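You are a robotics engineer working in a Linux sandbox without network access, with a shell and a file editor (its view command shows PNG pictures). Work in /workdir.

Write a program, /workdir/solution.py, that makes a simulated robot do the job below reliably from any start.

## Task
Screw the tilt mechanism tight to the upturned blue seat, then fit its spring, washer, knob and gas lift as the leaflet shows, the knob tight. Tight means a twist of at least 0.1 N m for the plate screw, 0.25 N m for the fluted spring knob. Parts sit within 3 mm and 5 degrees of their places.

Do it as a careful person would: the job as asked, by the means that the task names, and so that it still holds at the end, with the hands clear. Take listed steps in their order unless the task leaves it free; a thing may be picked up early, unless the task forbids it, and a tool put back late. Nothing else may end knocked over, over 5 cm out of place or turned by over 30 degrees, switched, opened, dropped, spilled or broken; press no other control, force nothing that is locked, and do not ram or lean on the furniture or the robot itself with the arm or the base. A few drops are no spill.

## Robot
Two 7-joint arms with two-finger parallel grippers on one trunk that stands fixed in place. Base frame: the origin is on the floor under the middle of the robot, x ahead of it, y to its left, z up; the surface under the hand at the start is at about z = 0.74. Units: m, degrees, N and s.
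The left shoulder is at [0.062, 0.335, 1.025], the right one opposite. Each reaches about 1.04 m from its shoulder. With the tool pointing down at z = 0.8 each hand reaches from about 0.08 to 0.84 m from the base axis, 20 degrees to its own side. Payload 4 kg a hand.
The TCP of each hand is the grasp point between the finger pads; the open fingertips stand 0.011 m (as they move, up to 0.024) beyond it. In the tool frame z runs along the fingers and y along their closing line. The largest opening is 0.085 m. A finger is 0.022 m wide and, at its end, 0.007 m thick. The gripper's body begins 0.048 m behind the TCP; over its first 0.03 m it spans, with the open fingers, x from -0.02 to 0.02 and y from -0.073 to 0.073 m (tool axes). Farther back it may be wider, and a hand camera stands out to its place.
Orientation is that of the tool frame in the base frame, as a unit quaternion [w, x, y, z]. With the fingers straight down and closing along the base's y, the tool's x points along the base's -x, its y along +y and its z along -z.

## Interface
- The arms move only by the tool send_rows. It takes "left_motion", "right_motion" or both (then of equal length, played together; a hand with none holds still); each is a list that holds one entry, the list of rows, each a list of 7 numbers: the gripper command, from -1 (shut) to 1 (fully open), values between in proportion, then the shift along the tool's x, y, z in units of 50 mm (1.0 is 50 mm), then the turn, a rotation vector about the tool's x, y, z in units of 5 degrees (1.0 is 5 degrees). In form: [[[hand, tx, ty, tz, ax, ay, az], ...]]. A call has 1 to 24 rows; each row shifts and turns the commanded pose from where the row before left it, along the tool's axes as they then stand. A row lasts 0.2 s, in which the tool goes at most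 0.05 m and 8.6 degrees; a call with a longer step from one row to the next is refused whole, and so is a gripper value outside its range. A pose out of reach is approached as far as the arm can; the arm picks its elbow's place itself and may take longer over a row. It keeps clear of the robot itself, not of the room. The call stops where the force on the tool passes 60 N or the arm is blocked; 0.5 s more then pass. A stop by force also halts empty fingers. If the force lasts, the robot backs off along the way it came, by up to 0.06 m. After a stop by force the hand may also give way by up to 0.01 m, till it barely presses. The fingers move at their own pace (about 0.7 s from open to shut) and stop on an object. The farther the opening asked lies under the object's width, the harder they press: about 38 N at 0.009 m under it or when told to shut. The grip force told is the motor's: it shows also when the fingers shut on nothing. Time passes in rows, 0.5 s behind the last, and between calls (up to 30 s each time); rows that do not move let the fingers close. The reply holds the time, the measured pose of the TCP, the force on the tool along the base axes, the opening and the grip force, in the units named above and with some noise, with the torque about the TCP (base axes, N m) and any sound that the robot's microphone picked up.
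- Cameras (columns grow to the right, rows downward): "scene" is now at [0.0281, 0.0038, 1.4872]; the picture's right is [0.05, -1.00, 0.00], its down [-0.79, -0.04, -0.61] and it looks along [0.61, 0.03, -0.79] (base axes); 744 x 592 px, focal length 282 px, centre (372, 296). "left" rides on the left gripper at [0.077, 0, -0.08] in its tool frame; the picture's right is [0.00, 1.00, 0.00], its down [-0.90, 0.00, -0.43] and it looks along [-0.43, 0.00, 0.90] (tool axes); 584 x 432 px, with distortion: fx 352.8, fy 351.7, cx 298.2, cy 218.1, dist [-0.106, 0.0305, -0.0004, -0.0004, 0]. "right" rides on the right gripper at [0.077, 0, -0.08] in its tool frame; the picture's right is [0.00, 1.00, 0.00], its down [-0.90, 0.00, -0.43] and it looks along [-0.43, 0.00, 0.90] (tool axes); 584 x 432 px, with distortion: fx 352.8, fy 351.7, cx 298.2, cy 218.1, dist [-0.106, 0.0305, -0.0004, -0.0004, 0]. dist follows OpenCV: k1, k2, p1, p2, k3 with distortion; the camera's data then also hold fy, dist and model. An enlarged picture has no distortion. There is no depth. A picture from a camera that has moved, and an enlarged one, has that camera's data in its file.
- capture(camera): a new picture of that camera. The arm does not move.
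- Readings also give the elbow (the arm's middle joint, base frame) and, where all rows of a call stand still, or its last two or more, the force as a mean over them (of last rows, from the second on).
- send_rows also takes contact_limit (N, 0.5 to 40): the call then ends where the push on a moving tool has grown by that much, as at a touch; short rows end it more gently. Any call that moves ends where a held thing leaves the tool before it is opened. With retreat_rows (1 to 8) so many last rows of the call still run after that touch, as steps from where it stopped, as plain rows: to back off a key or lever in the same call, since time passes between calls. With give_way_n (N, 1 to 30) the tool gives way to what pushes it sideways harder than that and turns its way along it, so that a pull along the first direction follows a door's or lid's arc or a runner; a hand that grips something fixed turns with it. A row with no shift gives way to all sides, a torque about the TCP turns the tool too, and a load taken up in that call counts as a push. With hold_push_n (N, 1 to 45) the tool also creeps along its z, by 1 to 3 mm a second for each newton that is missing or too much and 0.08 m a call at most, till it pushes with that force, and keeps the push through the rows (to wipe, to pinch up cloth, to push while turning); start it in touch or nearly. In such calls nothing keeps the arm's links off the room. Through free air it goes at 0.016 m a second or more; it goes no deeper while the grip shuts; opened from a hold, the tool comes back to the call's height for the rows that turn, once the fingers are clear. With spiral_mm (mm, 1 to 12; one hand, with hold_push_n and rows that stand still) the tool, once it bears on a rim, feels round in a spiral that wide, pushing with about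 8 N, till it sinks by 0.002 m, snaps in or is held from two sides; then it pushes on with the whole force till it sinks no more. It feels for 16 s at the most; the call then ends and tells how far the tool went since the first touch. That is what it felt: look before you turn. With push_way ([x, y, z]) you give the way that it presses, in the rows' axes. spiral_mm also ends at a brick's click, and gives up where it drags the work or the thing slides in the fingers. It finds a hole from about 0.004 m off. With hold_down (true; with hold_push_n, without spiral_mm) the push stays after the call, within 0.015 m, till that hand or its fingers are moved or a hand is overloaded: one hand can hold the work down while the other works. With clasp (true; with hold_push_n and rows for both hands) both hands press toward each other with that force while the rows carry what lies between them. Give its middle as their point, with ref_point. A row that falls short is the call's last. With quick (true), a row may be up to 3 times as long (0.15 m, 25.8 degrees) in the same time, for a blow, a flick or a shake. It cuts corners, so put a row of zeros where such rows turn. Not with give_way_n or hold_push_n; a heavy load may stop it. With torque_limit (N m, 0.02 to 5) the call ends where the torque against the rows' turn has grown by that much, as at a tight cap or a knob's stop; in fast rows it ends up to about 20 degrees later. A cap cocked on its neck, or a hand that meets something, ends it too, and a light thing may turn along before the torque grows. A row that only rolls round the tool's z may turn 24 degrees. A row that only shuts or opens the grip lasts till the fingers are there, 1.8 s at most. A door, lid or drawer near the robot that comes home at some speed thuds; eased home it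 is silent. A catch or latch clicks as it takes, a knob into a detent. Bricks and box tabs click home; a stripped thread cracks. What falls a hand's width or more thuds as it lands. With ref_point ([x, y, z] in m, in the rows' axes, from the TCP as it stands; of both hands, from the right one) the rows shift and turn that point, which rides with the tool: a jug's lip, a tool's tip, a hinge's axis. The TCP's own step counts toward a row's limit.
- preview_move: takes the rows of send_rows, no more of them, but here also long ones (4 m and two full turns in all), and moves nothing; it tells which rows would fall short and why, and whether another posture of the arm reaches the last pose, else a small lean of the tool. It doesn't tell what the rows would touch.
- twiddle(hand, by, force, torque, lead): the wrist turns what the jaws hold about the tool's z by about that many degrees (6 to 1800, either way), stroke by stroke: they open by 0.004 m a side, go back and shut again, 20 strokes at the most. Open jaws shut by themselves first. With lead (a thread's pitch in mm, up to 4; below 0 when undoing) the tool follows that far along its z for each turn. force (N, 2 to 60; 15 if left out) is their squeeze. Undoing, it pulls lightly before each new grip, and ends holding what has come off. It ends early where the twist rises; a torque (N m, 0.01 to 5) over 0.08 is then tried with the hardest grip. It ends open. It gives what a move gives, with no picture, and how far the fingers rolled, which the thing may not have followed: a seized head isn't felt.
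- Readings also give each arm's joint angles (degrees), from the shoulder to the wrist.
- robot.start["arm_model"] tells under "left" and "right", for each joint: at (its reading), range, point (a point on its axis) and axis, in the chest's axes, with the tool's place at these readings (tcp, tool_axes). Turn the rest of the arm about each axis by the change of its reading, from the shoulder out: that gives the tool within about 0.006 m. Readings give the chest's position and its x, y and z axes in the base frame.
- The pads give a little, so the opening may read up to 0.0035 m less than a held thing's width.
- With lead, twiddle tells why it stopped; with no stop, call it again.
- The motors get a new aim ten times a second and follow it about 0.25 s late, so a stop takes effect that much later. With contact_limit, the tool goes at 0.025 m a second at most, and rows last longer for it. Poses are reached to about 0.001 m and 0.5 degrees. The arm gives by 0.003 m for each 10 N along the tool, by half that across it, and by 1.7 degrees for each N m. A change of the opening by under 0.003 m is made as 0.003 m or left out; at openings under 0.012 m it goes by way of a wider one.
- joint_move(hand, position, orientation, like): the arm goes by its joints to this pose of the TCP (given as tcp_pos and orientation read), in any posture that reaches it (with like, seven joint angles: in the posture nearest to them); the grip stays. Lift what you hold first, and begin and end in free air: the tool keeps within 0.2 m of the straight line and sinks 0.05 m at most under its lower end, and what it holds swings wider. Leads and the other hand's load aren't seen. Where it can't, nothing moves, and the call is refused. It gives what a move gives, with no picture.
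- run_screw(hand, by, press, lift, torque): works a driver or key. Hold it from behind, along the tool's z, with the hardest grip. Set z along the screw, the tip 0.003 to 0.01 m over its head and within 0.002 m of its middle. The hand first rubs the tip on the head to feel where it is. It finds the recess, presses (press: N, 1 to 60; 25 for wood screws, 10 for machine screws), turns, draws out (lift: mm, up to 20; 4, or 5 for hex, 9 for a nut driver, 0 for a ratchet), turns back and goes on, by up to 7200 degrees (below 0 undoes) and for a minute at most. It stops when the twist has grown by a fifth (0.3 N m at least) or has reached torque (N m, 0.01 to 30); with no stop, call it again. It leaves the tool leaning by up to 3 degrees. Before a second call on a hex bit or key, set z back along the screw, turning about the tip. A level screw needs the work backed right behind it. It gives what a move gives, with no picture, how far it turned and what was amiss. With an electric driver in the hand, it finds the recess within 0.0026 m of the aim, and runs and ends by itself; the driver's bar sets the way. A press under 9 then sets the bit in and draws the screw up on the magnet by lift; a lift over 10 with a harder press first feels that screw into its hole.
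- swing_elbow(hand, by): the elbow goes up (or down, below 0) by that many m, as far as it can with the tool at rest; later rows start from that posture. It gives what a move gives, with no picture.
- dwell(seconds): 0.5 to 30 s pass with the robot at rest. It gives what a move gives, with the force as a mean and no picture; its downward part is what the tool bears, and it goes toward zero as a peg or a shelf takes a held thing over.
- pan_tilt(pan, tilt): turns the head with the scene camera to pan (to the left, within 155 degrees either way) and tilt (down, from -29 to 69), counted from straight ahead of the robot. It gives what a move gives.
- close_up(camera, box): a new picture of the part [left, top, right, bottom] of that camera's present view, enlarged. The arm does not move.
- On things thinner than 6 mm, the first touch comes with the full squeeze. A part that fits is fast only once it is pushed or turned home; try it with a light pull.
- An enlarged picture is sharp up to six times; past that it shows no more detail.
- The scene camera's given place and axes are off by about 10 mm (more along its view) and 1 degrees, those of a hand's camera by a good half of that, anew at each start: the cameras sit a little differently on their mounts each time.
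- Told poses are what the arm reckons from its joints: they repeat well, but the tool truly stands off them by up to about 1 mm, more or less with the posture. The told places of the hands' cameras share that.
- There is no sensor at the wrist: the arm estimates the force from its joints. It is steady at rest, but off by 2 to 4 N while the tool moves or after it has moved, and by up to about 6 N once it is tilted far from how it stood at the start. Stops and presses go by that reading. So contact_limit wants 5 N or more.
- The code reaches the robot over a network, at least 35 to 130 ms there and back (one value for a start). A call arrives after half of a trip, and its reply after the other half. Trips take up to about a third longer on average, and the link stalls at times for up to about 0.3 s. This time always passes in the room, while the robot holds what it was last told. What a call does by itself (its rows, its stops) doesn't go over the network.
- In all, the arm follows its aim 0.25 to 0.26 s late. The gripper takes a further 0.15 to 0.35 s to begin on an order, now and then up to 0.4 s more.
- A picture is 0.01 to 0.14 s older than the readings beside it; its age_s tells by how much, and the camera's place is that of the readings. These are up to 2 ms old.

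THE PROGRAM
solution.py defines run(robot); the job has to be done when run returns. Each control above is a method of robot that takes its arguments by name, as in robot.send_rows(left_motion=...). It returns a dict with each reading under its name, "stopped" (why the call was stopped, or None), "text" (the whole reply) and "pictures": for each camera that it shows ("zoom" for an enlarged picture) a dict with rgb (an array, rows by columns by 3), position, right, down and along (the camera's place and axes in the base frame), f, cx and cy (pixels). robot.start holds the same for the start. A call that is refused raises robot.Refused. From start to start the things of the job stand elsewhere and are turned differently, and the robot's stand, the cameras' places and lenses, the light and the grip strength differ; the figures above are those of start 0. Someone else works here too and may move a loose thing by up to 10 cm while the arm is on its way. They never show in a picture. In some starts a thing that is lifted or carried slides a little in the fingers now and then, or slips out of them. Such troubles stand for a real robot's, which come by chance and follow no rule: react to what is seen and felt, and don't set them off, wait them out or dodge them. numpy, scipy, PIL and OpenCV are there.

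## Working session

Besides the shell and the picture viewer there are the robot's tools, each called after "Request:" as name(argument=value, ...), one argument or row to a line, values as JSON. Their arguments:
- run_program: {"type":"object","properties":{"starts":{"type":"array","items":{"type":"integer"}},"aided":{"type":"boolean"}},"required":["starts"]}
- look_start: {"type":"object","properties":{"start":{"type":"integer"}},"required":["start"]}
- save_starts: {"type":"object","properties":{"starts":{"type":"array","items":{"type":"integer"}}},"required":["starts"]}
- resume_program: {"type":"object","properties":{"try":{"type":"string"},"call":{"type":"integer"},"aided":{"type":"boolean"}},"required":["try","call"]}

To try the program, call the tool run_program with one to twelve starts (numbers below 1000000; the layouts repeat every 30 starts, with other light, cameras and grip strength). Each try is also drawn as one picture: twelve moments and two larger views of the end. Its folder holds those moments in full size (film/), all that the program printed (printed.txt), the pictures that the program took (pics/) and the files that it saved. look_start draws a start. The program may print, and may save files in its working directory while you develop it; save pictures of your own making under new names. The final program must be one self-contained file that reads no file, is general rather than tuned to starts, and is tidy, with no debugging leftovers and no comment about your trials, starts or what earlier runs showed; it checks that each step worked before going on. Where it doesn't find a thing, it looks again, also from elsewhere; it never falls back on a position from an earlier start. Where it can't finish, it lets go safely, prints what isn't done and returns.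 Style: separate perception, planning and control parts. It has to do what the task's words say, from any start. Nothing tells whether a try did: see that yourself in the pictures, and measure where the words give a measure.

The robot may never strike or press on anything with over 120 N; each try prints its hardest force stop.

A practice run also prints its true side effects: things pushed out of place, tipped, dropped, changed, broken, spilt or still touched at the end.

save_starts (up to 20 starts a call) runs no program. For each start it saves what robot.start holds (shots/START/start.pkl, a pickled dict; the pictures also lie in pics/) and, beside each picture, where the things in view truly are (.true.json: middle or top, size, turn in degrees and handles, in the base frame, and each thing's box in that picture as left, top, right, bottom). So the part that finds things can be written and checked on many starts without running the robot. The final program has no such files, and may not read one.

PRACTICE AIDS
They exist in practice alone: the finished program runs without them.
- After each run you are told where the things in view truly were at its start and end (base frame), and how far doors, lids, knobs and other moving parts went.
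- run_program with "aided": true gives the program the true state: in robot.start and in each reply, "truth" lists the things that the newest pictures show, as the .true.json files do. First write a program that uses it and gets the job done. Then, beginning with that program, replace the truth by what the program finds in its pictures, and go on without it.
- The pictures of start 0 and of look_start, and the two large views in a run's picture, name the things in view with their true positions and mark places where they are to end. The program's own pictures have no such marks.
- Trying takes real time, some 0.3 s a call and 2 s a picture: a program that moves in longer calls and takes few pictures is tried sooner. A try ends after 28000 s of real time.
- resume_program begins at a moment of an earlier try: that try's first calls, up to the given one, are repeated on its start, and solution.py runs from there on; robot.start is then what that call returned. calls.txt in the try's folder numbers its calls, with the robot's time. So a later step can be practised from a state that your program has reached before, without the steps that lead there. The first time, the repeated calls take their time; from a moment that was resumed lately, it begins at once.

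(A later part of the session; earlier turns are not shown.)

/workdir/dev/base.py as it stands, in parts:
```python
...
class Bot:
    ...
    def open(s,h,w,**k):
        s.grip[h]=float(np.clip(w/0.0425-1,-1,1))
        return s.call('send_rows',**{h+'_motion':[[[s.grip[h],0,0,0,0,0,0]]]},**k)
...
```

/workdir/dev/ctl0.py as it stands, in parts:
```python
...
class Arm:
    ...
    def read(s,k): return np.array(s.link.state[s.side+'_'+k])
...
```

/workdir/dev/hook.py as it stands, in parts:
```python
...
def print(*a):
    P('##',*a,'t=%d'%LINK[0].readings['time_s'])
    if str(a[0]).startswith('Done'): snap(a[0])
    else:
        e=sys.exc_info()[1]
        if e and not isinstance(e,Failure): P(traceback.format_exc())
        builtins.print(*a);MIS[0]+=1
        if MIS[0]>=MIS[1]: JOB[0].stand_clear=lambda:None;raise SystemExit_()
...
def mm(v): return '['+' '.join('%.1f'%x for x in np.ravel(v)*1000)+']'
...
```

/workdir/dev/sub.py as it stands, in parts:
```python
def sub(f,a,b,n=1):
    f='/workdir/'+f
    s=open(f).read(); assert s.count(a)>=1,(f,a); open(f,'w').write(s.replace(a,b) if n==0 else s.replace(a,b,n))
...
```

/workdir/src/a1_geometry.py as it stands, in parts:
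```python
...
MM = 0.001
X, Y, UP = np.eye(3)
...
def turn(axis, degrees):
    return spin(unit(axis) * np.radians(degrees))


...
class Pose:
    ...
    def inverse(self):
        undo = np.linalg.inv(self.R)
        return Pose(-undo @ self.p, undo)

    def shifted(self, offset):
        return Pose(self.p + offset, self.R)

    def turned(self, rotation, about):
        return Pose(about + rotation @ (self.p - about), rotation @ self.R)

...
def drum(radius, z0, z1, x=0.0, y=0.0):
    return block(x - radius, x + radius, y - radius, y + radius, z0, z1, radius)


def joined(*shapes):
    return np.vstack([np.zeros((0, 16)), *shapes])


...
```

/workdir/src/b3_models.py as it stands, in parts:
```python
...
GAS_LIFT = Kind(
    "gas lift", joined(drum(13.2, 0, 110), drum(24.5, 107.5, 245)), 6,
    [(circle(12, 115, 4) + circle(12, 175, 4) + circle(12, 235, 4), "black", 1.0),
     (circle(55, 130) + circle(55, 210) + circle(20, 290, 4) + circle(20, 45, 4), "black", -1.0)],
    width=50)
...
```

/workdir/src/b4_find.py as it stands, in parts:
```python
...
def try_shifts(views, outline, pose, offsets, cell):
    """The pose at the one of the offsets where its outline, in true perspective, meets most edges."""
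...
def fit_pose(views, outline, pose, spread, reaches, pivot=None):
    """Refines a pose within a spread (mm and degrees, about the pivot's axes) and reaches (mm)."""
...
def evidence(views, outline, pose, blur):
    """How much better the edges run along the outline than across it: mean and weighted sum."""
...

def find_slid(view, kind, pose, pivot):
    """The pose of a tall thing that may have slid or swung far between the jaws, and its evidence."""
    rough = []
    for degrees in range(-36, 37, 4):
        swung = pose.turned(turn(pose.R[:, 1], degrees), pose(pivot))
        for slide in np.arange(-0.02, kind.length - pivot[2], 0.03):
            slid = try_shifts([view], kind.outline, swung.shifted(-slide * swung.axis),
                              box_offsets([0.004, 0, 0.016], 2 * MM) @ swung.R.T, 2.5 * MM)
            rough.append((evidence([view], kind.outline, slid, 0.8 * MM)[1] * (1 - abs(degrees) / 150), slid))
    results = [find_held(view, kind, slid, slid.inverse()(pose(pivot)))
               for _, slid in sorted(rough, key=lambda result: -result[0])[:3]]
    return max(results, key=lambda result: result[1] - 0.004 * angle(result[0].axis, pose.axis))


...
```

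```bash
cd /workdir; cat src/d_control.py; ls runs/047* | head -50; cat dev/sum.sh
```

```text
# ======================================================================================
# Control
# ======================================================================================

ROW_SHIFT, ROW_TURN, MOST_ROWS = 0.05, 5.0, 24
HAND_PICTURE = dict(f=352.0, centre=np.array([298.0, 218.0]), size=np.array([584, 432]))


class Link:
    """The robot together with its newest readings."""

    def __init__(self, robot):
        self.robot = robot
        self.readings = robot.start

    def call(self, control, **arguments):
        try:
            reply = getattr(self.robot, control)(**arguments)
        except self.robot.Refused as refusal:
            raise Failure(f"{control} was refused: {refusal}") from refusal
        if "left_tcp_pos" in reply:
            self.readings = reply
        return reply

    def close_up(self, camera, box):
        return self.call("close_up", camera=camera, box=[int(v) for v in box])["pictures"]["zoom"]

    def overview(self, corners):
        """The scene camera's view of the space between the corners."""
        picture = self.call("capture", camera="scene")["pictures"]["scene"]
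        view = View(picture, camera_pose(picture))
        uv = view.project(corners).clip(0, view.size)
        picture = self.close_up("scene", np.r_[uv.min(0), uv.max(0)])
        return View(picture, camera_pose(picture))


class Arm:
    """One arm with its jaws and its camera."""

    def __init__(self, link, side, model):
        self.link, self.side = link, side
        chest = Pose(link.readings["chest position"], np.array(link.readings["chest axes"]).T)
        self.kinematics = Kinematics(model, chest)
        self.asked = self.opening
        self.mount = MOUNT

    def read(self, name):
        return np.array(self.link.readings[f"{self.side}_{name}"], float)

    @property
    def pose(self):
        axes = Rotation.from_quat(np.roll(self.read("orientation"), -1)).as_matrix()
        return Pose(self.read("tcp_pos"), axes)

    @property
    def posture(self):
        return np.radians(self.read("joint angles"))[None]

    @property
    def opening(self):
        return float(self.read("opening"))

    @property
    def force(self):
        return self.read("contact_force")

    # ---- Moving ----

    def row(self, step=Pose()):
        jaws = float(np.clip(2 * self.asked / WIDEST - 1, -1, 1))
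        return [jaws, *(step.p / ROW_SHIFT).tolist(),
                *(np.degrees(rotvec(step.R)) / ROW_TURN).tolist()]

    def rows(self, poses, pace):
        """Rows along straight lines through the poses, at a share of the top speed."""
        rows, start = [], self.pose
        for goal in poses:
            distance, degrees = start.gap(goal)
            count = int(max(distance / 0.048, degrees / 8.2) / pace) + 1
            marks = [start.toward(goal, k / count) for k in range(count + 1)]
            rows += [self.row(a.inverse() @ b) for a, b in zip(marks, marks[1:])]
            start = goal
        return rows

    def send(self, rows, **options):
        for first in range(0, len(rows), MOST_ROWS):
            motion = {f"{self.side}_motion": [rows[first:first + MOST_ROWS]]}
            reply = self.link.call("send_rows", **motion, **options)
            if reply["stopped"]:
                break
        return reply

    def move(self, *poses, pace=0.8, within=2 * MM, **options):
        """Goes through the poses and ends at rest on the last."""
        borne = self.force[2]
        for _ in range(3):
            stop = self.send(self.rows(poses, pace) + [self.row()], **options)["stopped"]
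            if stop:
                raise Failure(f"the {self.side} arm was stopped: {stop}")
            poses = poses[-1:]
            distance, degrees = self.pose.gap(poses[0])
            if distance < within and degrees < max(0.5, within / MM):
                return
            resting = self.force[2] - borne > 9 and self.pose.p[2] > poses[0].p[2] + MM
            if distance > 0.03 or degrees > 10 or resting:
                break
        if distance > max(within, 2 * MM) or degrees > 2:
            raise Failure(f"the {self.side} arm fell short by {distance / MM:.0f} mm")

    def can_follow(self, poses):
        """Whether the robot itself finds straight moves through the poses within reach."""
        marks = [self.pose, *poses][:MOST_ROWS + 1]
        rows = [self.row(a.inverse() @ b) for a, b in zip(marks, marks[1:])]
        try:
            reply = self.link.call("preview_move", **{f"{self.side}_motion": [rows]})
        except Failure:
            return False
        return "would fall short" not in str(reply)

    def shift(self, offset, **options):
        self.move(self.pose.shifted(offset), **options)

    def feel(self, offset, limit=6.0, speed=0.01):
        """Creeps by the offset; tells whether a touch ended it."""
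        rows = self.rows([self.pose.shifted(offset)], speed * 0.2 / 0.048)
        return bool(self.send(rows, contact_limit=limit)["stopped"])

    def press(self, force, seconds, way=-UP, **options):
        """Pushes with that force along a way given in base axes."""
        return self.send([self.row()] * max(1, round(seconds / 0.2)), hold_push_n=force,
                         push_way=(self.pose.R.T @ way).tolist(), **options)

    def jaws(self, opening):
        self.asked = float(np.clip(opening, 0.0, WIDEST))
        self.send([self.row()])
        return self.opening

    def swing_to(self, pose, posture):
        """Changes the arm's posture; tells whether the robot found a way to do so."""
        quaternion = np.roll(Rotation.from_matrix(pose.R).as_quat(), 1)
        try:
            reply = self.link.call("joint_move", hand=self.side, position=pose.p.tolist(),
                                   orientation=quaternion.tolist(), like=np.degrees(posture).tolist())
        except Failure:
            return False
        if reply["stopped"]:
            raise Failure(f"the {self.side} arm was stopped: {reply['stopped']}")
        return True

    # ---- Looking ----

    def calibrate(self):
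        """Finds where the camera sits from pictures of the pads at known openings."""
        pictures, openings = [], []
        for opening, box in PAD_PICTURES:
            if abs(opening - self.opening) > 2 * MM:
                self.jaws(opening)
            pictures.append(self.link.close_up(self.side, box))
            openings.append(self.opening)
        mount, share = find_mount(pictures, openings)
        if share > 0.55:
            self.mount = mount
        return share > 0.55

    def look(self, point=None, half=0.05):
        """A view of the surroundings of the point, or all that the camera sees."""
        size = HAND_PICTURE["size"]
        middle, reach = size / 2, size / 2
        if point is not None:
            local = (self.pose @ self.mount).inverse()(point)
            scale = HAND_PICTURE["f"] / max(local[2], 0.03)
            reach = size / 2 * np.clip(2 * scale * half / size[1], 1 / 6, 1)
            middle = np.clip(HAND_PICTURE["centre"] + scale * local[:2], reach, size - reach)
        picture = self.link.close_up(self.side, np.r_[middle - reach, middle + reach].round())
        tool = Pose(self.pose.p, camera_pose(picture).R @ MOUNT.R.T)
        fingers = grown(joined(*finger_shapes(self.opening)), 0.5 * MM)
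        return View(picture, tool @ self.mount).without(moved(fingers, tool))
runs/047_start24:
calls.txt
film
film.png
fits.pkl
out.txt
pics
printed.txt
sight.txt
snap1004.pkl
snap1132.pkl
snap1186.pkl
snap264.pkl
snap372.pkl
snap61.pkl
snap854.pkl
snap903.pkl
snap948.pkl
solution.py
trace.txt
v001.pkl
v002.pkl
v003.pkl
v004.pkl
v005.pkl
v006.pkl
v007.pkl
v008.pkl
v009.pkl
v010.pkl
v011.pkl
v012.pkl
v013.pkl
v014.pkl
v015.pkl
v016.pkl
v017.pkl
v018.pkl
v019.pkl
v020.pkl
v021.pkl
v022.pkl
v023.pkl
v024.pkl
v025.pkl
v026.pkl
v027.pkl
v028.pkl
v029.pkl
v030.pkl
#!/bin/bash
# usage: sum.sh RUN
cd /workdir; for d in $(ls -d runs/$1_start* | sort -t t -k3 -n); do echo "== $d: $(grep -c refused $d/out.txt) refused, $(grep -c '  joint_move' $d/out.txt) swings, $(grep -c 'took tilt' $d/out.txt) carries, $(grep -c 'round.* q 0.[01]' $d/out.txt) false looks, drives $(grep '  drive' $d/out.txt | awk '{printf substr($3,1,1)}'), taps $(grep '  insert' $d/out.txt | awk '{printf "%s%s ",substr($3,1,1),$5}')"; grep "## [MGW]\|Traceback\|upright\|thud\|left the" $d/out.txt | cut -c1-130 | head -${2:-9}; tail -1 $d/out.txt | cut -c1-100; done
```

```bash
cd /workdir; grep -n "##\|thud\|left the" runs/047_start43/out.txt | cut -c1-170 | head -40; 
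```

```text
8:62 ## Done: finding the parts. t=76
38:284 ## Done: putting the mechanism on the seat. t=357
65:430 ## Done: finding the small parts. t=521
95:584    send_rows stopped in row 14 (left hand): the held thing left the tool; the commanded pose is now the measured one ['heard: thud']
96:584 ## Mishap: the left arm was stopped: stopped in row 14 (left hand): the held thing left the tool; the commanded pose is now the measured one. t=724
130:775 ## Mishap: the left arm fell short by 4 mm. t=964
147:865 ## Mishap: the screw was missed. t=1076
157:908    joint_move stopped (right hand): the held thing left the tool; the commanded pose is now the measured one ['heard: thud']
158:908 ## Mishap: the right arm was stopped: stopped (right hand): the held thing left the tool; the commanded pose is now the measured one. t=1156
159:909    send_rows None ['heard: thud, thud']
661:3522 ## Mishap: no screw was found. t=4348
1056:5622 ## Mishap: no screw was found. t=6985
1512:7993 ## Mishap: no screw was found. t=10069
1927:10124 ## Mishap: no screw was found. t=12758
2089:11114 ## Mishap: no way was found to take the screw. t=13895
```

```bash
cd /workdir; sed -n 66,175p runs/047_start43/out.txt | cut -c1-170; sed -n '575,586p;770,777p' runs/047_start43/trace.txt | cut -c1-190
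```

```text
430 plan right screw [527.1 -180.6 753.0] final cost 3.1 -46 35 w [11.0]
435   joint_move right [ 13  17  -4  92 -38  96 124]
439  near pick v78-78 [0.2 0.1 -0.5] q 0.53
446  took screw op [10.4] off [-0.2 0.4 0.0] F [ 0.4  1.9 -1.3]
452   joint_move right [  3  21 -47  86  47  60 118]
458  near find_hole v79-80 [1.3 -0.4 0.0] q 0.64
459  held screw v81-81 foot [3.5 0.1 0.9] turn 9.5 q 0.48 err [2.3 -0.5 0.5] tilt 10/6
467   insert False taps 1  -3.4 foot-mouth [-0.3 1.0 12.3]
473  near find_hole v82-83 [1.4 -0.4 -0.0] q 0.67
474  held screw v84-84 foot [-0.2 0.0 0.0] turn 0.3 q 0.58 err [1.9 -0.8 0.2] tilt 9/6
482   lower to [788.2] foot [577.5 15.4 787.6] F [-2.3 -0.4  1.9]
482   insert True taps 1  -7.2 foot-mouth [0.6 0.0 -10.6]
492  near find_hole v85-86 [0.7 -0.0 0.0] q 0.86
492  near screw_height v85-86 [0.2 -0.1 0.0] q 0.74
492 screw 3 [-12.0] askew [0.2]
492 plan right screw [530.9 -242.1 752.7] rest cost 2.1 -6 -6 w [6.0]
498  near pick v87-87 [0.4 0.3 0.5] q 0.60
505  took screw op [4.7] off [0.4 0.2 0.7] F [-0.2 -0.6  1.1]
518   set down, lowerings 1
527 round screw v88-90 [552.8 -391.5 743.1] from [0.5 0.2 2.4] q 0.41 err [-0.2 -0.5 -0.9] tilt 81/81
527 plan right screw [552.8 -391.5 743.1] rest cost 1.3 6 6 w [11.0]
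535  near pick v91-91 [1.1 -0.9 0.1] q 0.60
542  took screw op [10.4] off [0.2 0.3 -0.3] F [-0.3  0.   1. ]
557   set down, lowerings 1
561   joint_move left [-13  24 -58  82  31  63 -28]
568 round screw v92-94 [532.6 164.3 798.9] from [0.5 -0.9 1.3] q 0.53 err [-0.4 0.3 -0.1] tilt 81/81
568 plan left screw [532.6 164.3 798.9] final cost 2.8 -51 30 w [11.0]
574  near pick v95-95 [0.3 -0.2 -1.0] q 0.61
580  took screw op [10.4] off [-0.1 -0.3 0.2] F [ 0.   1.1 -0.3]
584    send_rows stopped in row 14 (left hand): the held thing left the tool; the commanded pose is now the measured one ['heard: thud']
584 ## Mishap: the left arm was stopped: stopped in row 14 (left hand): the held thing left the tool; the commanded pose is now the measured one. t=724
594  flat v96-97 [0.2 0.6 0.0] 0.13 q 0.81
603 round screw v98-100 [487.2 440.1 739.9] from [-1.9 -1.3 5.6] q 0.00 err [49.2 91.1 -4.1] tilt 52/81
613   joint_move left [-33  20 -43  82  -6  68  53]
620 round screw v105-107 [438.5 349.2 744.3] from [-1.2 -3.4 0.7] q 0.34 err [0.5 0.2 0.3] tilt 81/81
620 plan left screw [438.5 349.2 744.3] final cost 3.3 -56 25 w [11.0]
625  near pick v108-108 [-0.2 0.1 -0.9] q 0.52
632  took screw op [10.8] off [-0.2 0.6 -0.4] F [-0.3  0.3  1.8]
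638   joint_move left [ -2  15 -16  83  27  70 116]
644  near find_hole v109-110 [0.4 -0.1 -0.0] q 0.54
645  held screw v111-111 foot [0.1 0.5 0.3] turn 0.8 q 0.61 err [-0.1 0.1 0.7] tilt 1/1
654   lower to [787.9] foot [698.0 191.7 788.3] F [ 0.5  0.5 -0.2]
654   insert True taps 1  -8.7 foot-mouth [-0.1 0.3 -9.6]
665  near find_hole v112-113 [0.7 0.4 -0.0] q 0.78
665  near screw_height v112-113 [0.2 -0.4 0.1] q 0.81
665 screw 0 [-11.9] askew [0.4]
665 plan right screw [480.3 -195.8 753.0] rest cost 6.1 4 6 w [11.0]
671   joint_move right [ -6  18 -34  84  32  59  52]
674  near pick v114-114 [0.7 -0.6 -0.4] q 0.69
679  took screw op [10.4] off [2.2 0.0 2.1] F [-1.6  0.   4.7]
686   joint_move right [-41  22 -52  76  22  86 130]
694   set down, lowerings 1
704 round screw v115-117 [553.0 -392.6 743.6] from [-0.0 0.9 1.9] q 0.43 err [0.0 -0.6 -0.4] tilt 81/81
704 plan right screw [553.0 -392.6 743.6] rest cost 1.3 -6 -6 w [11.0]
709  near pick v118-118 [0.3 0.0 0.7] q 0.60
715  took screw op [10.4] off [0.4 -0.6 -0.3] F [-0.6  0.1  0.3]
729   set down, lowerings 1
741 round screw v119-121 [531.8 163.9 798.5] from [0.3 -1.1 1.7] q 0.54 err [-0.2 -0.1 -0.5] tilt 81/81
741 plan left screw [531.8 163.9 798.5] final cost 3.0 -56 25 w [11.0]
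746   joint_move left [  22   19    0   98   54   86 -119]
750  near pick v122-122 [0.2 0.2 -0.9] q 0.59
757  took screw op [10.4] off [-0.6 0.0 0.0] F [-0.7  1.6  0.1]
766  near find_hole v123-124 [0.2 -1.0 -0.0] q 0.69
767  held screw v125-125 foot [0.4 0.1 0.3] turn 0.5 q 0.65 err [0.2 -1.1 0.5] tilt 0/1
775 ## Mishap: the left arm fell short by 4 mm. t=964
789   set down, lowerings 1
797  flat v126-127 [-1.3 1.0 0.0] -0.06 q 0.82
806 round screw v128-130 [531.5 163.3 798.5] from [0.1 -0.4 1.7] q 0.54 err [-0.5 0.3 -0.5] tilt 81/81
806 plan left screw [531.5 163.3 798.5] final cost 3.5 -51 30 w [11.0]
812  near pick v131-131 [0.2 -0.2 -0.9] q 0.62
817  took screw op [10.4] off [0.0 0.2 0.5] F [0.3 2.4 0.6]
826  near find_hole v132-133 [0.1 -1.4 -0.0] q 0.64
827  held screw v134-134 foot [0.3 -0.3 0.0] turn 0.5 q 0.64 err [-0.3 -0.2 0.6] tilt 0/1
832   lower to [789.5] foot [718.5 16.3 790.5] F [-1.6 -1.5  2. ]
832   insert True taps 1  -7.5 foot-mouth [-0.3 0.2 -7.5]
843   joint_move left [23 14 -6 79  2 76 -4]
849  near find_hole v135-136 [2.1 -0.4 0.0] q 0.71
849  near screw_height v135-136 [-0.6 -0.9 0.0] q 0.77
849 screw 1 [-12.0] askew [1.0]
849 plan right screw [472.4 -173.2 748.5] rest cost 6.9 2 -48 w [24.5]
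860  near pick v137-137 [-1.5 -1.9 -1.0] q 0.35
865 ## Mishap: the screw was missed. t=1076
877  flat v138-139 [0.2 -0.2 0.0] -0.05 q 0.82
882   joint_move right [-13  30 -74  81  52  80 -69]
890 round screw v140-142 [471.5 -183.4 744.0] from [1.7 8.3 1.5] q 0.43 err [0.5 -0.4 0.0] tilt 81/82
890 round screw v140-142 [471.5 -183.4 744.0] from [0.0 -0.0 0.0] q 0.43 err [0.5 -0.4 -0.0] tilt 81/82
890 plan right screw [471.5 -183.4 744.0] rest cost 4.7 0 0 w [24.5]
894   joint_move right [-19  24 -62  77  22  91 143]
898  near pick v143-143 [0.3 0.0 -0.2] q 0.58
903  took screw op [24.8] off [0.1 -0.2 1.2] F [ 0.7 -0.6  2. ]
908   joint_move right [  25   16   41   82  -11   86 -100]
908    joint_move stopped (right hand): the held thing left the tool; the commanded pose is now the measured one ['heard: thud']
908 ## Mishap: the right arm was stopped: stopped (right hand): the held thing left the tool; the commanded pose is now the measured one. t=1156
909    send_rows None ['heard: thud, thud']
918  flat v144-145 [0.0 0.2 0.0] -0.09 q 0.82
930 round screw v146-148 [491.2 -351.5 756.2] from [-10.6 -8.6 -10.7] q 0.00 err [-84.8 -367.5 -38.8] tilt 119/0
930 round screw v146-148 [491.9 -341.9 769.1] from [-0.8 -9.7 -12.9] q 0.00 err [-84.1 -357.9 -25.9] tilt 47/0
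935   joint_move right [-31  19 -40  82  19  59 -14]
945   joint_move right [-34  25 -64  77  32  89 -78]
953 round screw v153-155 [397.3 -277.4 732.3] from [2.2 -4.7 12.7] q 0.00 err [-178.7 -293.4 -62.7] tilt 177/0
953 round screw v153-155 [387.6 -277.4 741.8] from [9.7 -0.0 -9.6] q 0.00 err [-188.4 -293.4 -53.2] tilt 109/0
958   joint_move right [-40  25 -61  81  14  63  19]
966 round screw v156-158 [502.7 -278.1 749.5] from [-1.1 -1.1 13.2] q 0.00 err [-73.3 -294.1 -45.5] tilt 177/0
966 round screw v156-158 [502.6 -277.9 748.6] from [0.0 -0.1 0.9] q 0.00 err [-73.4 -293.9 -46.4] tilt 180/0
970   joint_move right [-70  33 -80  77  36  86 -23]
978 round screw v159-161 [421.6 -468.3 739.1] from [7.9 3.2 5.9] q 0.00 err [-154.4 -484.3 -55.9] tilt 105/0
978 round screw v159-161 [419.2 -468.5 728.0] from [2.4 0.2 11.1] q 0.00 err [-156.8 -484.5 -67.0] tilt 89/0
988 round screw v162-164 [565.6 -258.5 740.1] from [-10.1 0.3 13.4] q 0.00 err [-10.4 -274.5 -54.9] tilt 24/0
988 round screw v162-164 [573.1 -264.8 749.9] from [-7.4 6.3 -9.8] q 0.00 err [-2.9 -280.8 -45.1] tilt 111/0
1004 round screw v169-171 [557.7 -530.5 731.6] from [0.9 3.4 13.4] q 0.00 err [-18.3 -546.5 -63.4] tilt 33/0
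879 1095.6 send_rows l 15  [399.7 471.7 1138.0] F [0.3, 1.4, -0.8] T [-0.38, -0.08, -0.2] op [85.3] 
880 1096.5 send_rows l 2  [399.8 470.7 1140.1] F [-1.2, 0.1, -0.5] T [-0.04, -0.37, -0.05] op [85.3] 
881 1098.1 send_rows r 1  [399.9 -470.2 1139.6] F [-0.6, -0.1, -0.1] T [0.02, -0.1, 0.05] op [85.3] 
882 1103.9 joint_move r 0  [547.9 -136.9 1109.7] F [-2.2, -0.6, 1.3] T [0.0, -0.25, 0.01] op [85.3] 
884 1106.5 send_rows r 10  [434.7 -106.5 804.4] F [-0.9, -0.6, 1.3] T [0.03, 0.01, -0.03] op [85.3] 
885 1107.5 send_rows r 2  [433.9 -107.6 804.5] F [-2.0, 0.0, 1.0] T [-0.02, -0.11, -0.08] op [85.3] 
887 1109.0 send_rows r 4  [488.1 -170.4 805.0] F [-2.0, -1.3, 0.9] T [0.18, -0.16, 0.02] op [85.3] 
889 1110.5 send_rows r 4  [417.3 -211.1 804.9] F [-2.2, -0.5, 0.5] T [0.12, -0.08, 0.01] op [85.3] 
891 1116.6 send_rows r 1  [417.6 -210.8 804.8] F [-2.1, -0.6, 0.5] T [0.12, -0.07, 0.01] op [40.3] 
893 1119.7 send_rows r 10  [584.5 -217.7 1110.1] F [-2.9, -0.7, 0.4] T [0.17, -0.27, -0.1] op [40.3] 
894 1130.4 joint_move r 0  [453.7 -189.4 1109.8] F [0.0, -0.3, -0.6] T [0.1, 0.05, -0.06] op [40.3] 
896 1132.9 send_rows r 9  [461.3 -184.0 799.4] F [-0.1, -0.1, -0.1] T [0.03, -0.02, 0.08] op [40.3] 
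1286 1617.5 send_rows r 2  [507.3 -194.3 812.2] F [-2.4, 0.4, 0.8] T [-0.15, -0.16, -0.08] op [85.3] 
1288 1619.0 send_rows r 4  [428.8 -170.7 812.7] F [-2.5, 0.1, 0.6] T [-0.06, -0.08, -0.13] op [85.3] 
1290 1620.7 send_rows r 4  [467.3 -96.9 813.0] F [-3.2, -0.6, -0.2] T [0.1, -0.37, -0.1] op [85.3] 
1294 1626.9 send_rows r 13  [403.2 -514.1 811.3] F [-0.3, -0.3, 0.3] T [0.05, 0.16, 0.02] op [85.3] 
1295 1627.8 send_rows r 2  [406.3 -513.3 812.6] F [0.0, -0.6, 0.2] T [0.07, 0.21, 0.0] op [85.3] 
1297 1629.3 send_rows r 4  [365.4 -441.4 811.8] F [-2.5, -0.8, -0.2] T [0.02, -0.4, -0.06] op [85.3] 
1299 1630.8 send_rows r 4  [443.1 -415.3 812.0] F [-0.8, -1.9, 0.8] T [0.15, -0.13, -0.05] op [85.3] 
1302 1638.2 send_rows r 9  [521.5 -439.1 1109.8] F [-1.8, -0.6, -1.3] T [0.1, -0.29, 0.05] op [85.3] 
```

```bash
cd /workdir; awk '$1>=898 && $1<=910' runs/047_start43/trace.txt | cut -c1-190; echo; awk '$1>=578 && $1<=585' runs/047_start43/trace.txt | cut -c1-190; echo;  awk '$1>=766 && $1<=776' runs/047_start43/trace.txt | cut -c1-190; echo; grep -h "left the tool" runs/0[34]*/out.txt | grep -v "##" | cut -c1-100 | wc -l; for d in runs/0[34]*; do grep -H "left the tool" $d/out.txt 2>/dev/null | grep -v "##" | cut -c1-130; done
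```

```text
899 1135.3 send_rows r 1  [463.2 -183.6 799.4] F [-1.2, -0.2, 0.0] T [-0.02, -0.15, 0.03] op [31.3] 
900 1136.2 send_rows r 2  [462.9 -183.6 789.2] F [0.1, -0.3, 0.4] T [-0.02, 0.08, 0.1] op [31.3] 
901 1137.2 send_rows r 2  [462.9 -183.5 776.5] F [0.0, 0.2, 0.8] T [0.01, 0.05, 0.05] op [31.3] 
902 1138.6 send_rows r 4 {'contact_limit': 9} [463.1 -183.5 765.0] F [1.1, -0.1, 0.1] T [0.07, 0.24, -0.02] op [31.3] 
903 1139.8 send_rows r 1  [463.1 -183.9 765.6] F [0.7, -0.6, 2.0] T [0.09, 0.19, -0.04] op [24.8] 
904 1141.0 send_rows r 3  [462.9 -183.4 785.3] F [0.7, -1.3, -0.3] T [0.24, 0.23, -0.15] op [24.8] 
906 1142.1 send_rows r 2  [463.4 -183.5 805.0] F [-1.0, -1.3, -0.9] T [0.24, -0.13, -0.13] op [24.8] 
907 1145.1 send_rows r 12  [452.7 -188.2 1109.6] F [0.3, 0.1, 0.2] T [-0.02, 0.13, 0.0] op [24.8] 
908 1156.9 joint_move r 0  [476.8 -367.7 1094.6] F [-0.6, 0.2, -0.1] T [-0.01, -0.02, -0.04] op [10.4] stopped (right hand): the held thing lef
909 1158.0 send_rows r 1  [476.7 -367.4 1094.6] F [-0.7, 0.0, -0.3] T [0.02, -0.02, -0.03] op [31.3] 
910 1159.4 send_rows r 4  [476.8 -366.9 1129.7] F [0.6, -1.7, 0.7] T [0.12, 0.11, -0.07] op [31.3] 

578 716.6 send_rows l 2  [529.1 143.3 831.4] F [-1.5, 2.1, -1.6] T [-0.31, -0.21, -0.12] op [21.2] 
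579 717.8 send_rows l 3 {'contact_limit': 9} [529.3 142.8 819.8] F [0.0, 1.1, -0.3] T [-0.3, -0.22, -0.02] op [21.2] 
580 719.0 send_rows l 1  [529.2 142.8 819.8] F [0.0, 1.1, -0.3] T [-0.31, -0.21, -0.02] op [10.4] 
581 720.1 send_rows l 3  [529.2 143.0 839.8] F [-0.4, 2.8, -1.7] T [-0.4, -0.2, -0.1] op [10.4] 
583 721.5 send_rows l 2  [529.5 142.6 859.8] F [-1.1, 1.9, -2.2] T [0.02, -0.22, -0.39] op [10.4] 
584 724.8 send_rows l 14  [482.0 417.2 1109.6] F [0.2, 1.9, -2.2] T [-0.17, -0.12, -0.08] op [0.0] stopped in row 14 (left hand): the held 
585 726.1 send_rows l 1  [482.1 417.1 1109.6] F [0.3, 1.8, -2.2] T [-0.15, -0.11, -0.06] op [20.9] 

770 959.8 send_rows l 3  [699.1 11.4 888.3] F [-0.4, -0.4, 0.9] T [-0.02, -0.05, -0.09] op [10.4] 
771 960.7 send_rows l 2  [716.7 31.5 887.0] F [-0.3, -1.0, -0.2] T [0.05, -0.01, 0.11] op [10.4] 
772 961.9 send_rows l 3  [715.0 30.5 848.5] F [0.7, -0.8, -0.3] T [0.09, 0.15, -0.15] op [10.4] 
773 962.9 send_rows l 2  [718.5 30.7 841.4] F [1.5, -0.9, 4.6] T [0.17, 0.28, -0.04] op [10.4] 
774 963.9 send_rows l 2  [717.4 31.1 841.1] F [3.9, -1.9, 8.3] T [0.32, 0.58, -0.1] op [10.4] 
775 964.9 send_rows l 2  [717.4 30.6 841.8] F [5.1, -2.3, 11.3] T [0.4, 0.88, 0.04] op [10.4] 
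776 966.2 send_rows l 3  [712.5 30.5 851.2] F [-0.5, -0.7, -0.8] T [-0.03, -0.11, -0.04] op [10.4] 

13
runs/031_start22/out.txt:330    send_rows stopped in row 11 (right hand): the held thing left the tool; the commanded pose is now 
runs/033_start13/out.txt:865    send_rows stopped in row 1 (left hand): the held thing left the tool; the commanded pose is now th
runs/033_start22/out.txt:614    send_rows stopped in row 14 (right hand): the held thing left the tool; the commanded pose is now 
runs/034_start25/out.txt:1014    send_rows stopped in row 8 (left hand): the held thing left the tool; the commanded pose is now t
runs/039_start16/out.txt:1351    send_rows stopped in row 3 (left hand): the held thing left the tool; the commanded pose is now t
runs/039_start16/out.txt:1388    send_rows stopped in row 2 (right hand): the held thing left the tool; the commanded pose is now 
runs/044_start24/out.txt:2167    send_rows stopped in row 5 (right hand): the held thing left the tool; the commanded pose is now 
runs/044_start27/out.txt:667    joint_move stopped (right hand): the held thing left the tool; the commanded pose is now the measu
runs/047_start27/out.txt:549    send_rows stopped in row 1 (right hand): the held thing left the tool; the commanded pose is now t
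runs/047_start27/out.txt:982    send_rows stopped in row 5 (right hand): the held thing left the tool; the commanded pose is now t
runs/047_start43/out.txt:584    send_rows stopped in row 14 (left hand): the held thing left the tool; the commanded pose is now t
runs/047_start43/out.txt:908    joint_move stopped (right hand): the held thing left the tool; the commanded pose is now the measu
runs/047_start49/out.txt:1431    send_rows stopped in row 8 (right hand): the held thing left the tool; the commanded pose is now 
```

```bash
cd /workdir; cat /tmp/t7.py; echo ------; cat /tmp/t9.py; cat dev/lib1.py; cat dev/sub.py
```

```text
exec(open('/workdir/dev/lib1.py').read())
S=[]
for r,d,g,t in pickle.load(open('/tmp/lift.pkl','rb')):
    v=View(d,Pose(d['p'],d['R'])).without(fingers_of(d));S.append((r,v,Pose(*g),Pose(*t)))
def mk(rr=14,rf=13.1,zs=105.5,rs=25,re=24.3,zf=1.2,rz=12.3,L=30,foot=1):
    def det(eye):
        O=np.zeros(3)
        return np.vstack([flanks(O,rf*MM,0.002,L*MM,eye,5,rr*MM),flanks(O,rr*MM,L*MM,0.105,eye,13),flanks(O,rs*MM,0.108,0.19,eye,14),
           flanks(O,rs*MM,0.19,0.244,eye,9,0.0228),ring(zs*MM*UP,re*MM,26),ring(0.2445*UP,0.0225,24),ring(zf*MM*UP,rz*MM,14*foot)])
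    return Kind('gas lift',joined(drum(min(rz,rf)-.1,zf,30),drum(rr-.3,30,110),drum(min(re,rs)-.1,zs,200),drum(22.4,200,244.5)),6,(),det,NOTHING,width=50)
def score(k,tag,sw=(0,)):
    E=[];Q=[]
    for r,v,g,t in S:
        pv=t.inverse()(g(0.131*UP))*[0,0,1]
        for a in sw:
            p,q=find_held(v,k,t.turned(turn(t.R[:,1],a),t(pv)),pv);E.append(t.R.T@(p.p-t.p)*1000);Q.append(q)
    E=np.array(E);print(tag,'mean',E.mean(0).round(1),'std',E.std(0).round(1),'max',np.abs(E).max(0).round(1),'q %.2f'%np.mean(Q),flush=True)
if __name__=='__main__':
    score(GAS_LIFT,'old');score(mk(),'new')
    for kw in [dict(rr=13.7),dict(rr=14.3),dict(rf=12.6),dict(rf=13.6),dict(zs=104.8),dict(zs=106.2),dict(rs=24.6,re=24),dict(zf=0,rz=11.5),dict(zf=2.2,rz=12.8),dict(foot=0)]: score(mk(**kw),kw)
------
__name__='x';exec(open('/tmp/t7.py').read())
def dense(v,k,g,pv,blur=0.35):
    # swing x slide x lateral
    best=[]
    for a in np.arange(-16,16.1,1.0):
        sw=g.turned(turn(g.R[:,1],a),g(pv));b=(-9,None)
        for c in (-0.6,0,0.6):
            s2=sw.turned(turn(sw.R[:,0],c),g(pv))
            p=try_shifts([v],k.outline,s2,box_offsets([0.001,0.0005,0.004],0.5*MM)@s2.R.T,0.8*MM)
            q=evidence([v],k.outline,p,blur*MM)[0]
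            if q>b[0]: b=(q,p)
        best.append((b[0],a,b[1]))
    return best
for name,k in (('cone',mk(rr=13.75,zs=105.9,rs=24.7,re=24.1)),('solids2',Kind('gas lift',joined(drum(13.6,2.5,110),drum(24.6,106.3,245)),6,width=50))):
  print(name)
  for r,v,g,t in S:
    pv=t.inverse()(g(0.131*UP))*[0,0,1]
    B=dense(v,k,t,pv);q,a,p=max(B,key=lambda b:b[0])
    print(r[4:],'%+.0f'%a,'%.2f'%q,mm(t.R.T@(p.p-t.p)),' '.join('%2.0f'%(100*b[0]) for b in B[::2]),flush=True)
import re
exec(open('/workdir/dev/env.py').read())
cv2.setNumThreads(1)
NAMES={'seat':'blue task seat','tilt mechanism':'small tilt mechanism','parts board':'knob board','electric driver':'electric cross screwdriver','gas lift':'short gas lift','screw':'plate screw','spring':'tilt spring','washer':'spring washer','knob':'fluted spring knob'}
K={k.name:k for k in list(globals().values())[::-1] if isinstance(k,Kind)}
def mm(v): return '['+' '.join('%.1f'%x for x in np.ravel(v)*1000)+']'
def err(V,k,pose):
    c=pose(k.middle+(0.04*X if k is MECHANISM else 0));T=[t for t in V[0].d['truth'] or [] if t['name']==NAMES[k.name]]
    return mm(c-min(T,key=lambda t:norm(c-t['centre']))['centre']) if T else '-'
def each(runs,pat):
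    for dd in sorted(glob.glob('/workdir/runs/'+runs)):
        run=os.path.basename(dd);txt=open(dd+'/out.txt').read();F={}
        for f in pickle.load(open(dd+'/fits.pkl','rb')): F.setdefault(f[0],[]).append(f)
        for m in re.finditer(pat,txt):
            V=[load(run,'v%03d.pkl'%i)[0] for i in range(int(m['a']),int(m['b'])+1)]
            yield run,m,V,F[int(m['a'])],txt
def sub(f,a,b,n=1):
    f='/workdir/'+f
    s=open(f).read(); assert s.count(a)>=1,(f,a); open(f,'w').write(s.replace(a,b) if n==0 else s.replace(a,b,n))
def between(f,a,b,new):
    f='/workdir/'+f;s=open(f).read();i=s.index(a);j=s.index(b,i) if b else len(s);open(f,'w').write(s[:i]+new+s[j:])
```

```bash
cd /workdir; grep -n "gas lift\|insert\|find_socket" runs/047_start50/out.txt | tail -40 | cut -c1-200
```

```text
325:2110 ## Mishap: the gas lift does not go in. t=2800
327:2133  near find_socket v227-228 [0.1 0.0 -0.0] q 0.62
328:2134  held gas lift v229-229 foot [-0.4 1.2 0.0] turn 0.5 q 0.64 err [1.3 -1.3 -0.3] tilt 1/3
329:2134  slid gas lift v229-229 foot [0.2 -1.5 -1.5] turn 1.1 q 0.59
330:2143   insert False taps 1  -1.3 foot-mouth [1.4 0.1 12.0]
331:2151  near find_socket v230-231 [-0.0 -0.1 -0.2] q 0.67
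332:2152  held gas lift v232-232 foot [0.1 0.8 -0.1] turn 0.3 q 0.63 err [0.8 0.1 -0.5] tilt 1/3
333:2152  slid gas lift v232-232 foot [0.0 1.3 0.5] turn 0.2 q 0.63
334:2184   insert False taps 7  -1.1 -1.0 -0.9 -1.0 -0.7 -0.8 -1.1 foot-mouth [1.9 -1.7 11.7]
336:2205  near find_socket v235-236 [0.0 0.5 0.3] q 0.67
337:2206  held gas lift v237-237 foot [0.2 0.4 -0.0] turn 0.2 q 0.63 err [0.8 0.2 -1.3] tilt 1/3
338:2206  slid gas lift v237-237 foot [-0.8 7.4 -1.5] turn 4.1 q 0.67
339:2235   insert False taps 7  -1.4 -1.1 -1.2 -1.3 -1.2 -1.3 -1.3 foot-mouth [1.6 -1.1 11.5]
341:2258  near find_socket v240-241 [-0.0 0.0 -0.3] q 0.64
342:2259  held gas lift v242-242 foot [-0.1 0.6 -0.0] turn 0.3 q 0.64 err [1.1 -0.2 -0.6] tilt 0/3
343:2259  slid gas lift v242-242 foot [-1.0 7.9 -1.5] turn 4.3 q 0.68
344:2333   insert False taps 19  -0.7 -0.9 -0.7 -0.8 -0.7 -0.8 -1.0 -0.6 -0.8 -0.5 -0.7 -0.5 -0.5 -0.7 -0.4 -0.7 -0.8 -1.0 -0.7 foot-mouth [1.8 -2.7 11.2]
345:2333 ## Mishap: the gas lift does not go in. t=3074
347:2356  near find_socket v245-246 [0.1 -0.3 -0.3] q 0.65
348:2357  held gas lift v247-247 foot [-0.2 0.3 0.0] turn 0.2 q 0.64 err [0.7 -0.1 -0.6] tilt 0/4
349:2357  slid gas lift v247-247 foot [-0.8 7.6 -1.4] turn 4.2 q 0.68
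350:2365   insert False taps 1  -0.7 foot-mouth [-0.7 -0.3 12.1]
351:2373  near find_socket v248-249 [0.1 -0.0 -0.1] q 0.62
352:2374  held gas lift v250-250 foot [0.1 -0.1 0.0] turn 0.1 q 0.66 err [1.3 -0.2 -0.8] tilt 0/4
353:2374  slid gas lift v250-250 foot [-0.6 7.3 -1.4] turn 4.1 q 0.69
354:2402   insert False taps 7  -0.9 -0.9 -0.7 -0.6 -0.7 -1.0 -1.0 foot-mouth [0.4 -1.0 12.0]
356:2426  near find_socket v253-254 [-0.0 0.1 0.1] q 0.65
357:2427  held gas lift v255-255 foot [-0.2 0.5 0.0] turn 0.2 q 0.66 err [1.1 0.4 -0.7] tilt 0/4
358:2427  slid gas lift v255-255 foot [-0.2 0.5 0.0] turn 0.2 q 0.66
359:2454   insert False taps 7  -1.0 -1.0 -1.0 -1.0 -1.0 -1.0 -1.1 foot-mouth [1.0 -1.6 11.3]
361:2475  near find_socket v258-259 [0.3 0.1 -0.1] q 0.66
362:2476  held gas lift v260-260 foot [0.3 0.3 0.0] turn 0.1 q 0.67 err [1.6 0.7 -0.5] tilt 0/4
363:2476  slid gas lift v260-260 foot [-0.8 8.2 -1.4] turn 4.4 q 0.67
364:2551   insert False taps 19  -0.8 -1.0 -0.8 -0.7 -0.5 -0.7 -0.9 -0.6 -0.7 -0.8 -0.4 -0.5 -0.5 -0.5 -0.6 -0.8 -1.3 -0.9 -0.8 foot-mouth [3.5 -1.3 11.6]
365:2551 ## Mishap: the gas lift does not go in. t=3348
366:2552 ## Gave up: the gas lift does not go in. Not done: fitting the gas lift. t=3349
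367:2558  held gas lift v261-261 foot [-1.9 1.6 -0.0] turn 1.0 q 0.72 err [0.3 1.2 -0.3] tilt 1/5
368:2558  slid gas lift v261-261 foot [-4.8 4.3 -1.8] turn 4.4 q 0.71
369:2636   insert False taps 19  -1.0 -1.3 -0.9 -0.8 -0.7 -1.0 -0.9 -1.0 -0.9 -0.6 -0.8 -0.8 -0.8 -0.7 -0.6 -0.6 -0.7 -1.0 -1.1 foot-mouth [1.9 -1.9 11.5]
370:2636 ## While drawing back: the gas lift does not go back into its holder. t=3462
```

```bash
cd /workdir; cat > /tmp/e1.py <<'E'
exec(open('/workdir/dev/sub.py').read())
sub('src/b3_models.py','joined(drum(13.2, 0, 110), drum(24.5, 107.5, 245))','joined(drum(12.4, 1, 30), drum(13.7, 6, 110), drum(24.5, 106, 245))')
sub('src/b4_find.py','''def find_slid(''','''def find_sunk(view, kind, pose):
    """The pose of a held thing that may have slid along its own axis, and its evidence."""
    pose = try_shifts([view], kind.outline, pose, np.arange(-36, 21)[:, None] * 0.5 * MM * pose.axis, MM)
    fitted = fit_pose([view], kind.outline, pose, [0.3, 0.15, 0.3, 0.3, 0, 0], [2, 1.5, 0.9, 0.6])
    return pose, evidence([view], kind.outline, fitted, 0.3 * MM)[0]


def find_slid(''')
E
python3 /tmp/e1.py; cat dev/env.py | head -20
cat > /tmp/t10.py <<'E'
__name__='x';exec(open('/tmp/t7.py').read())
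k=GAS_LIFT
for r,v,g,t in S:
    pv=t.inverse()(g(0.131*UP))*[0,0,1]
    out=[]
    for a in (0,-8,8):
        g0=t.turned(turn(t.R[:,1],a),t(pv)).shifted(t.R@np.array([0.0007,0.0003,0.004]))
        p,q=find_sunk(v,k,g0);o,oq=find_slid(v,k,g0,pv)
        out.append('%s %.2f slid %+.2f %s'%(mm(t.R.T@(p.p-t.p)),q,oq-q,mm((t.R.T@(o.p-t.p))[[0,2]])))
    print(r[4:],' | '.join(out),flush=True)
E
timeout 570 python3 /tmp/t10.py
```

```text
import pickle,sys,glob,json,os,time
for _f in sorted(glob.glob('/workdir/src/[a-c]*.py')): exec(compile(open(_f).read(),_f,'exec'))
np.set_printoptions(precision=4,suppress=True,linewidth=170)
def toolpose(o,h,z=None):
    w,x,y,zz=o[h+'_orientation']; T=Pose(o[h+'_tcp_pos'],Rotation.from_quat([x,y,zz,w]).as_matrix())
    if z is not None: T=Pose(T.p,camera_pose(z).R@MOUNT.R.T)
    return T
def draw(view,outline=None,col=(255,0,0),im=None,gamma=0.6,r=1):
    if im is None: im=np.ascontiguousarray((255*(view.rgb/255.)**gamma).astype(np.uint8))
    if outline is not None:
        for u,v in view.project(np.atleast_2d(outline)[:,:3]):
            if abs(u)<5000 and abs(v)<5000: cv2.circle(im,(int(round(u*8)),int(round(v*8))),8*r,col,-1,cv2.LINE_AA,3)
    return im
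def show(ims,cols=3,w=584,name='s'):
    ims=[cv2.resize(i,(w,int(i.shape[0]*w/i.shape[1])),interpolation=cv2.INTER_AREA) for i in ims];h=max(i.shape[0] for i in ims)
    W=np.zeros((h*((len(ims)+cols-1)//cols),w*cols,3),np.uint8)
    for k,i in enumerate(ims): W[k//cols*h:k//cols*h+i.shape[0],k%cols*w:k%cols*w+w]=i if i.ndim==3 else i[...,None]
    cv2.imwrite(f'/workdir/pics/{name}.png',W[...,::-1])
def label(im,t): cv2.putText(im,str(t),(4,16),0,0.55,(255,255,0),2); return im
def load(run,pat='v*.pkl'):
start16 [0.7 0.3 -2.0] 0.63 slid +0.00 [2.0 -3.5] | [19.5 0.3 0.8] 0.59 slid +0.04 [2.0 -3.5] | [-16.2 0.3 14.7] 0.41 slid +0.23 [2.0 -3.5]
start2 [0.7 0.3 -0.5] 0.64 slid +0.01 [7.2 1.9] | [19.4 0.3 1.8] 0.60 slid +0.05 [7.2 1.9] | [-18.4 0.3 -1.2] 0.56 slid +0.09 [7.2 1.9]
start28 [0.7 0.3 -0.5] 0.66 slid -0.06 [1.0 -2.7] | [19.3 0.3 1.8] 0.51 slid +0.07 [7.4 -2.2] | [-18.4 0.3 -1.2] 0.41 slid +0.24 [-2.0 -2.3]
start35 [0.7 0.3 0.0] 0.70 slid -0.06 [5.9 -2.0] | [19.5 0.3 1.8] 0.53 slid +0.11 [5.9 -2.0] | [-18.4 0.3 -0.7] 0.43 slid +0.27 [-1.7 -2.2]
start44 [0.7 0.3 -1.5] 0.57 slid +0.04 [13.2 -1.5] | [19.5 0.3 1.3] 0.58 slid +0.03 [13.2 -1.5] | [-18.4 0.3 -1.2] 0.49 slid +0.16 [-2.5 -2.3]
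start4 [0.7 0.3 -0.5] 0.69 slid -0.05 [-4.3 -2.2] | [19.4 0.3 1.8] 0.44 slid +0.19 [5.1 0.8] | [-18.4 0.3 -1.2] 0.48 slid +0.16 [-4.3 -2.2]
start7 [0.7 0.3 0.0] 0.66 slid -0.00 [1.7 -2.0] | [19.4 0.3 1.8] 0.47 slid +0.18 [1.7 -2.0] | [-18.4 0.3 -1.2] 0.45 slid +0.20 [1.7 -2.0]
start24 [0.7 0.3 0.5] 0.69 slid -0.05 [-0.1 -0.8] | [19.4 0.3 2.3] 0.48 slid +0.16 [-0.1 -0.8] | [-18.4 0.3 -0.7] 0.35 slid +0.29 [-0.1 -0.8]
start24 [0.7 0.3 0.0] 0.61 slid +0.00 [12.2 -1.3] | [19.5 0.3 2.8] 0.61 slid +0.01 [24.5 0.1] | [-18.6 0.3 -1.1] 0.40 slid +0.21 [12.2 -1.3]
start26 [0.7 0.3 -0.5] 0.65 slid -0.00 [9.7 -0.0] | [19.0 0.3 2.3] 0.53 slid +0.11 [9.7 -0.0] | [-18.1 0.3 -1.7] 0.54 slid +0.13 [-2.5 -2.2]
start29 [0.7 0.3 0.5] 0.68 slid -0.05 [-1.6 0.1] | [19.3 0.3 2.3] 0.48 slid +0.16 [12.1 -0.2] | [-18.1 0.3 0.8] 0.49 slid +0.14 [-1.2 -1.7]
start29 [0.7 0.3 -0.5] 0.68 slid -0.07 [2.2 -1.7] | [19.1 0.3 2.8] 0.52 slid +0.04 [49.9 7.2] | [-18.1 0.3 0.3] 0.36 slid +0.25 [2.2 -1.7]
start40 [0.7 0.3 -0.5] 0.63 slid -0.02 [13.2 -1.7] | [19.4 0.3 1.3] 0.60 slid +0.01 [13.2 -1.7] | [-18.3 0.3 -0.7] 0.47 slid +0.14 [13.2 -1.7]
start47 [0.7 0.3 0.5] 0.65 slid +0.03 [1.1 -0.3] | [20.4 0.3 1.9] 0.57 slid +0.09 [14.2 0.0] | [-19.1 0.3 0.9] 0.44 slid +0.23 [1.1 -0.3]
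start49 [0.7 0.3 0.5] 0.74 slid +0.02 [0.9 -2.3] | [26.5 0.3 -7.2] 0.58 slid -0.04 [32.8 -11.2] | [-23.1 0.3 7.7] 0.51 slid +0.26 [0.9 -2.3]
start49 [0.7 0.3 0.5] 0.66 slid +0.01 [-3.7 -2.1] | [19.4 0.3 2.8] 0.47 slid +0.08 [2.5 -0.6] | [-18.3 0.3 0.3] 0.49 slid +0.19 [-3.7 -2.1]
start49 [0.7 0.3 -0.5] 0.66 slid -0.06 [13.2 -1.4] | [19.3 0.3 2.8] 0.59 slid +0.00 [21.5 -0.2] | [-18.4 0.3 -0.7] 0.44 slid +0.20 [-2.0 -2.5]
start49 [0.7 0.3 0.0] 0.65 slid -0.10 [5.3 -2.1] | [19.5 0.3 1.3] 0.48 slid +0.08 [12.3 -1.6] | [-18.4 0.3 -0.7] 0.43 slid +0.24 [-3.2 -2.0]
start50 [0.7 0.3 -0.5] 0.67 slid -0.03 [12.0 -1.3] | [19.4 0.3 1.8] 0.52 slid +0.11 [12.0 -1.3] | [-18.5 0.3 -2.2] 0.35 slid +0.28 [12.0 -1.3]
start50 [0.7 0.3 -0.0] 0.62 slid -0.01 [10.5 0.3] | [19.3 0.3 2.3] 0.60 slid +0.01 [10.5 0.3] | [-18.3 0.3 -0.7] 0.49 slid +0.12 [10.5 0.3]
start50 [0.7 0.3 -0.5] 0.62 slid +0.00 [10.6 -0.1] | [19.2 0.3 2.3] 0.63 slid -0.02 [18.6 1.7] | [-18.3 0.3 -1.2] 0.48 slid +0.14 [-3.3 -2.3]
start52 [0.7 0.3 0.0] 0.64 slid +0.01 [0.5 -1.4] | [19.3 0.3 2.3] 0.50 slid +0.15 [0.5 -1.4] | [-18.3 0.3 -0.7] 0.40 slid +0.25 [0.5 -1.4]
start52 [0.7 0.3 -0.5] 0.60 slid +0.05 [1.2 -1.9] | [19.1 0.3 1.8] 0.57 slid -0.02 [13.4 -1.4] | [-18.1 0.3 -1.2] 0.46 slid +0.20 [1.2 -1.9]
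```

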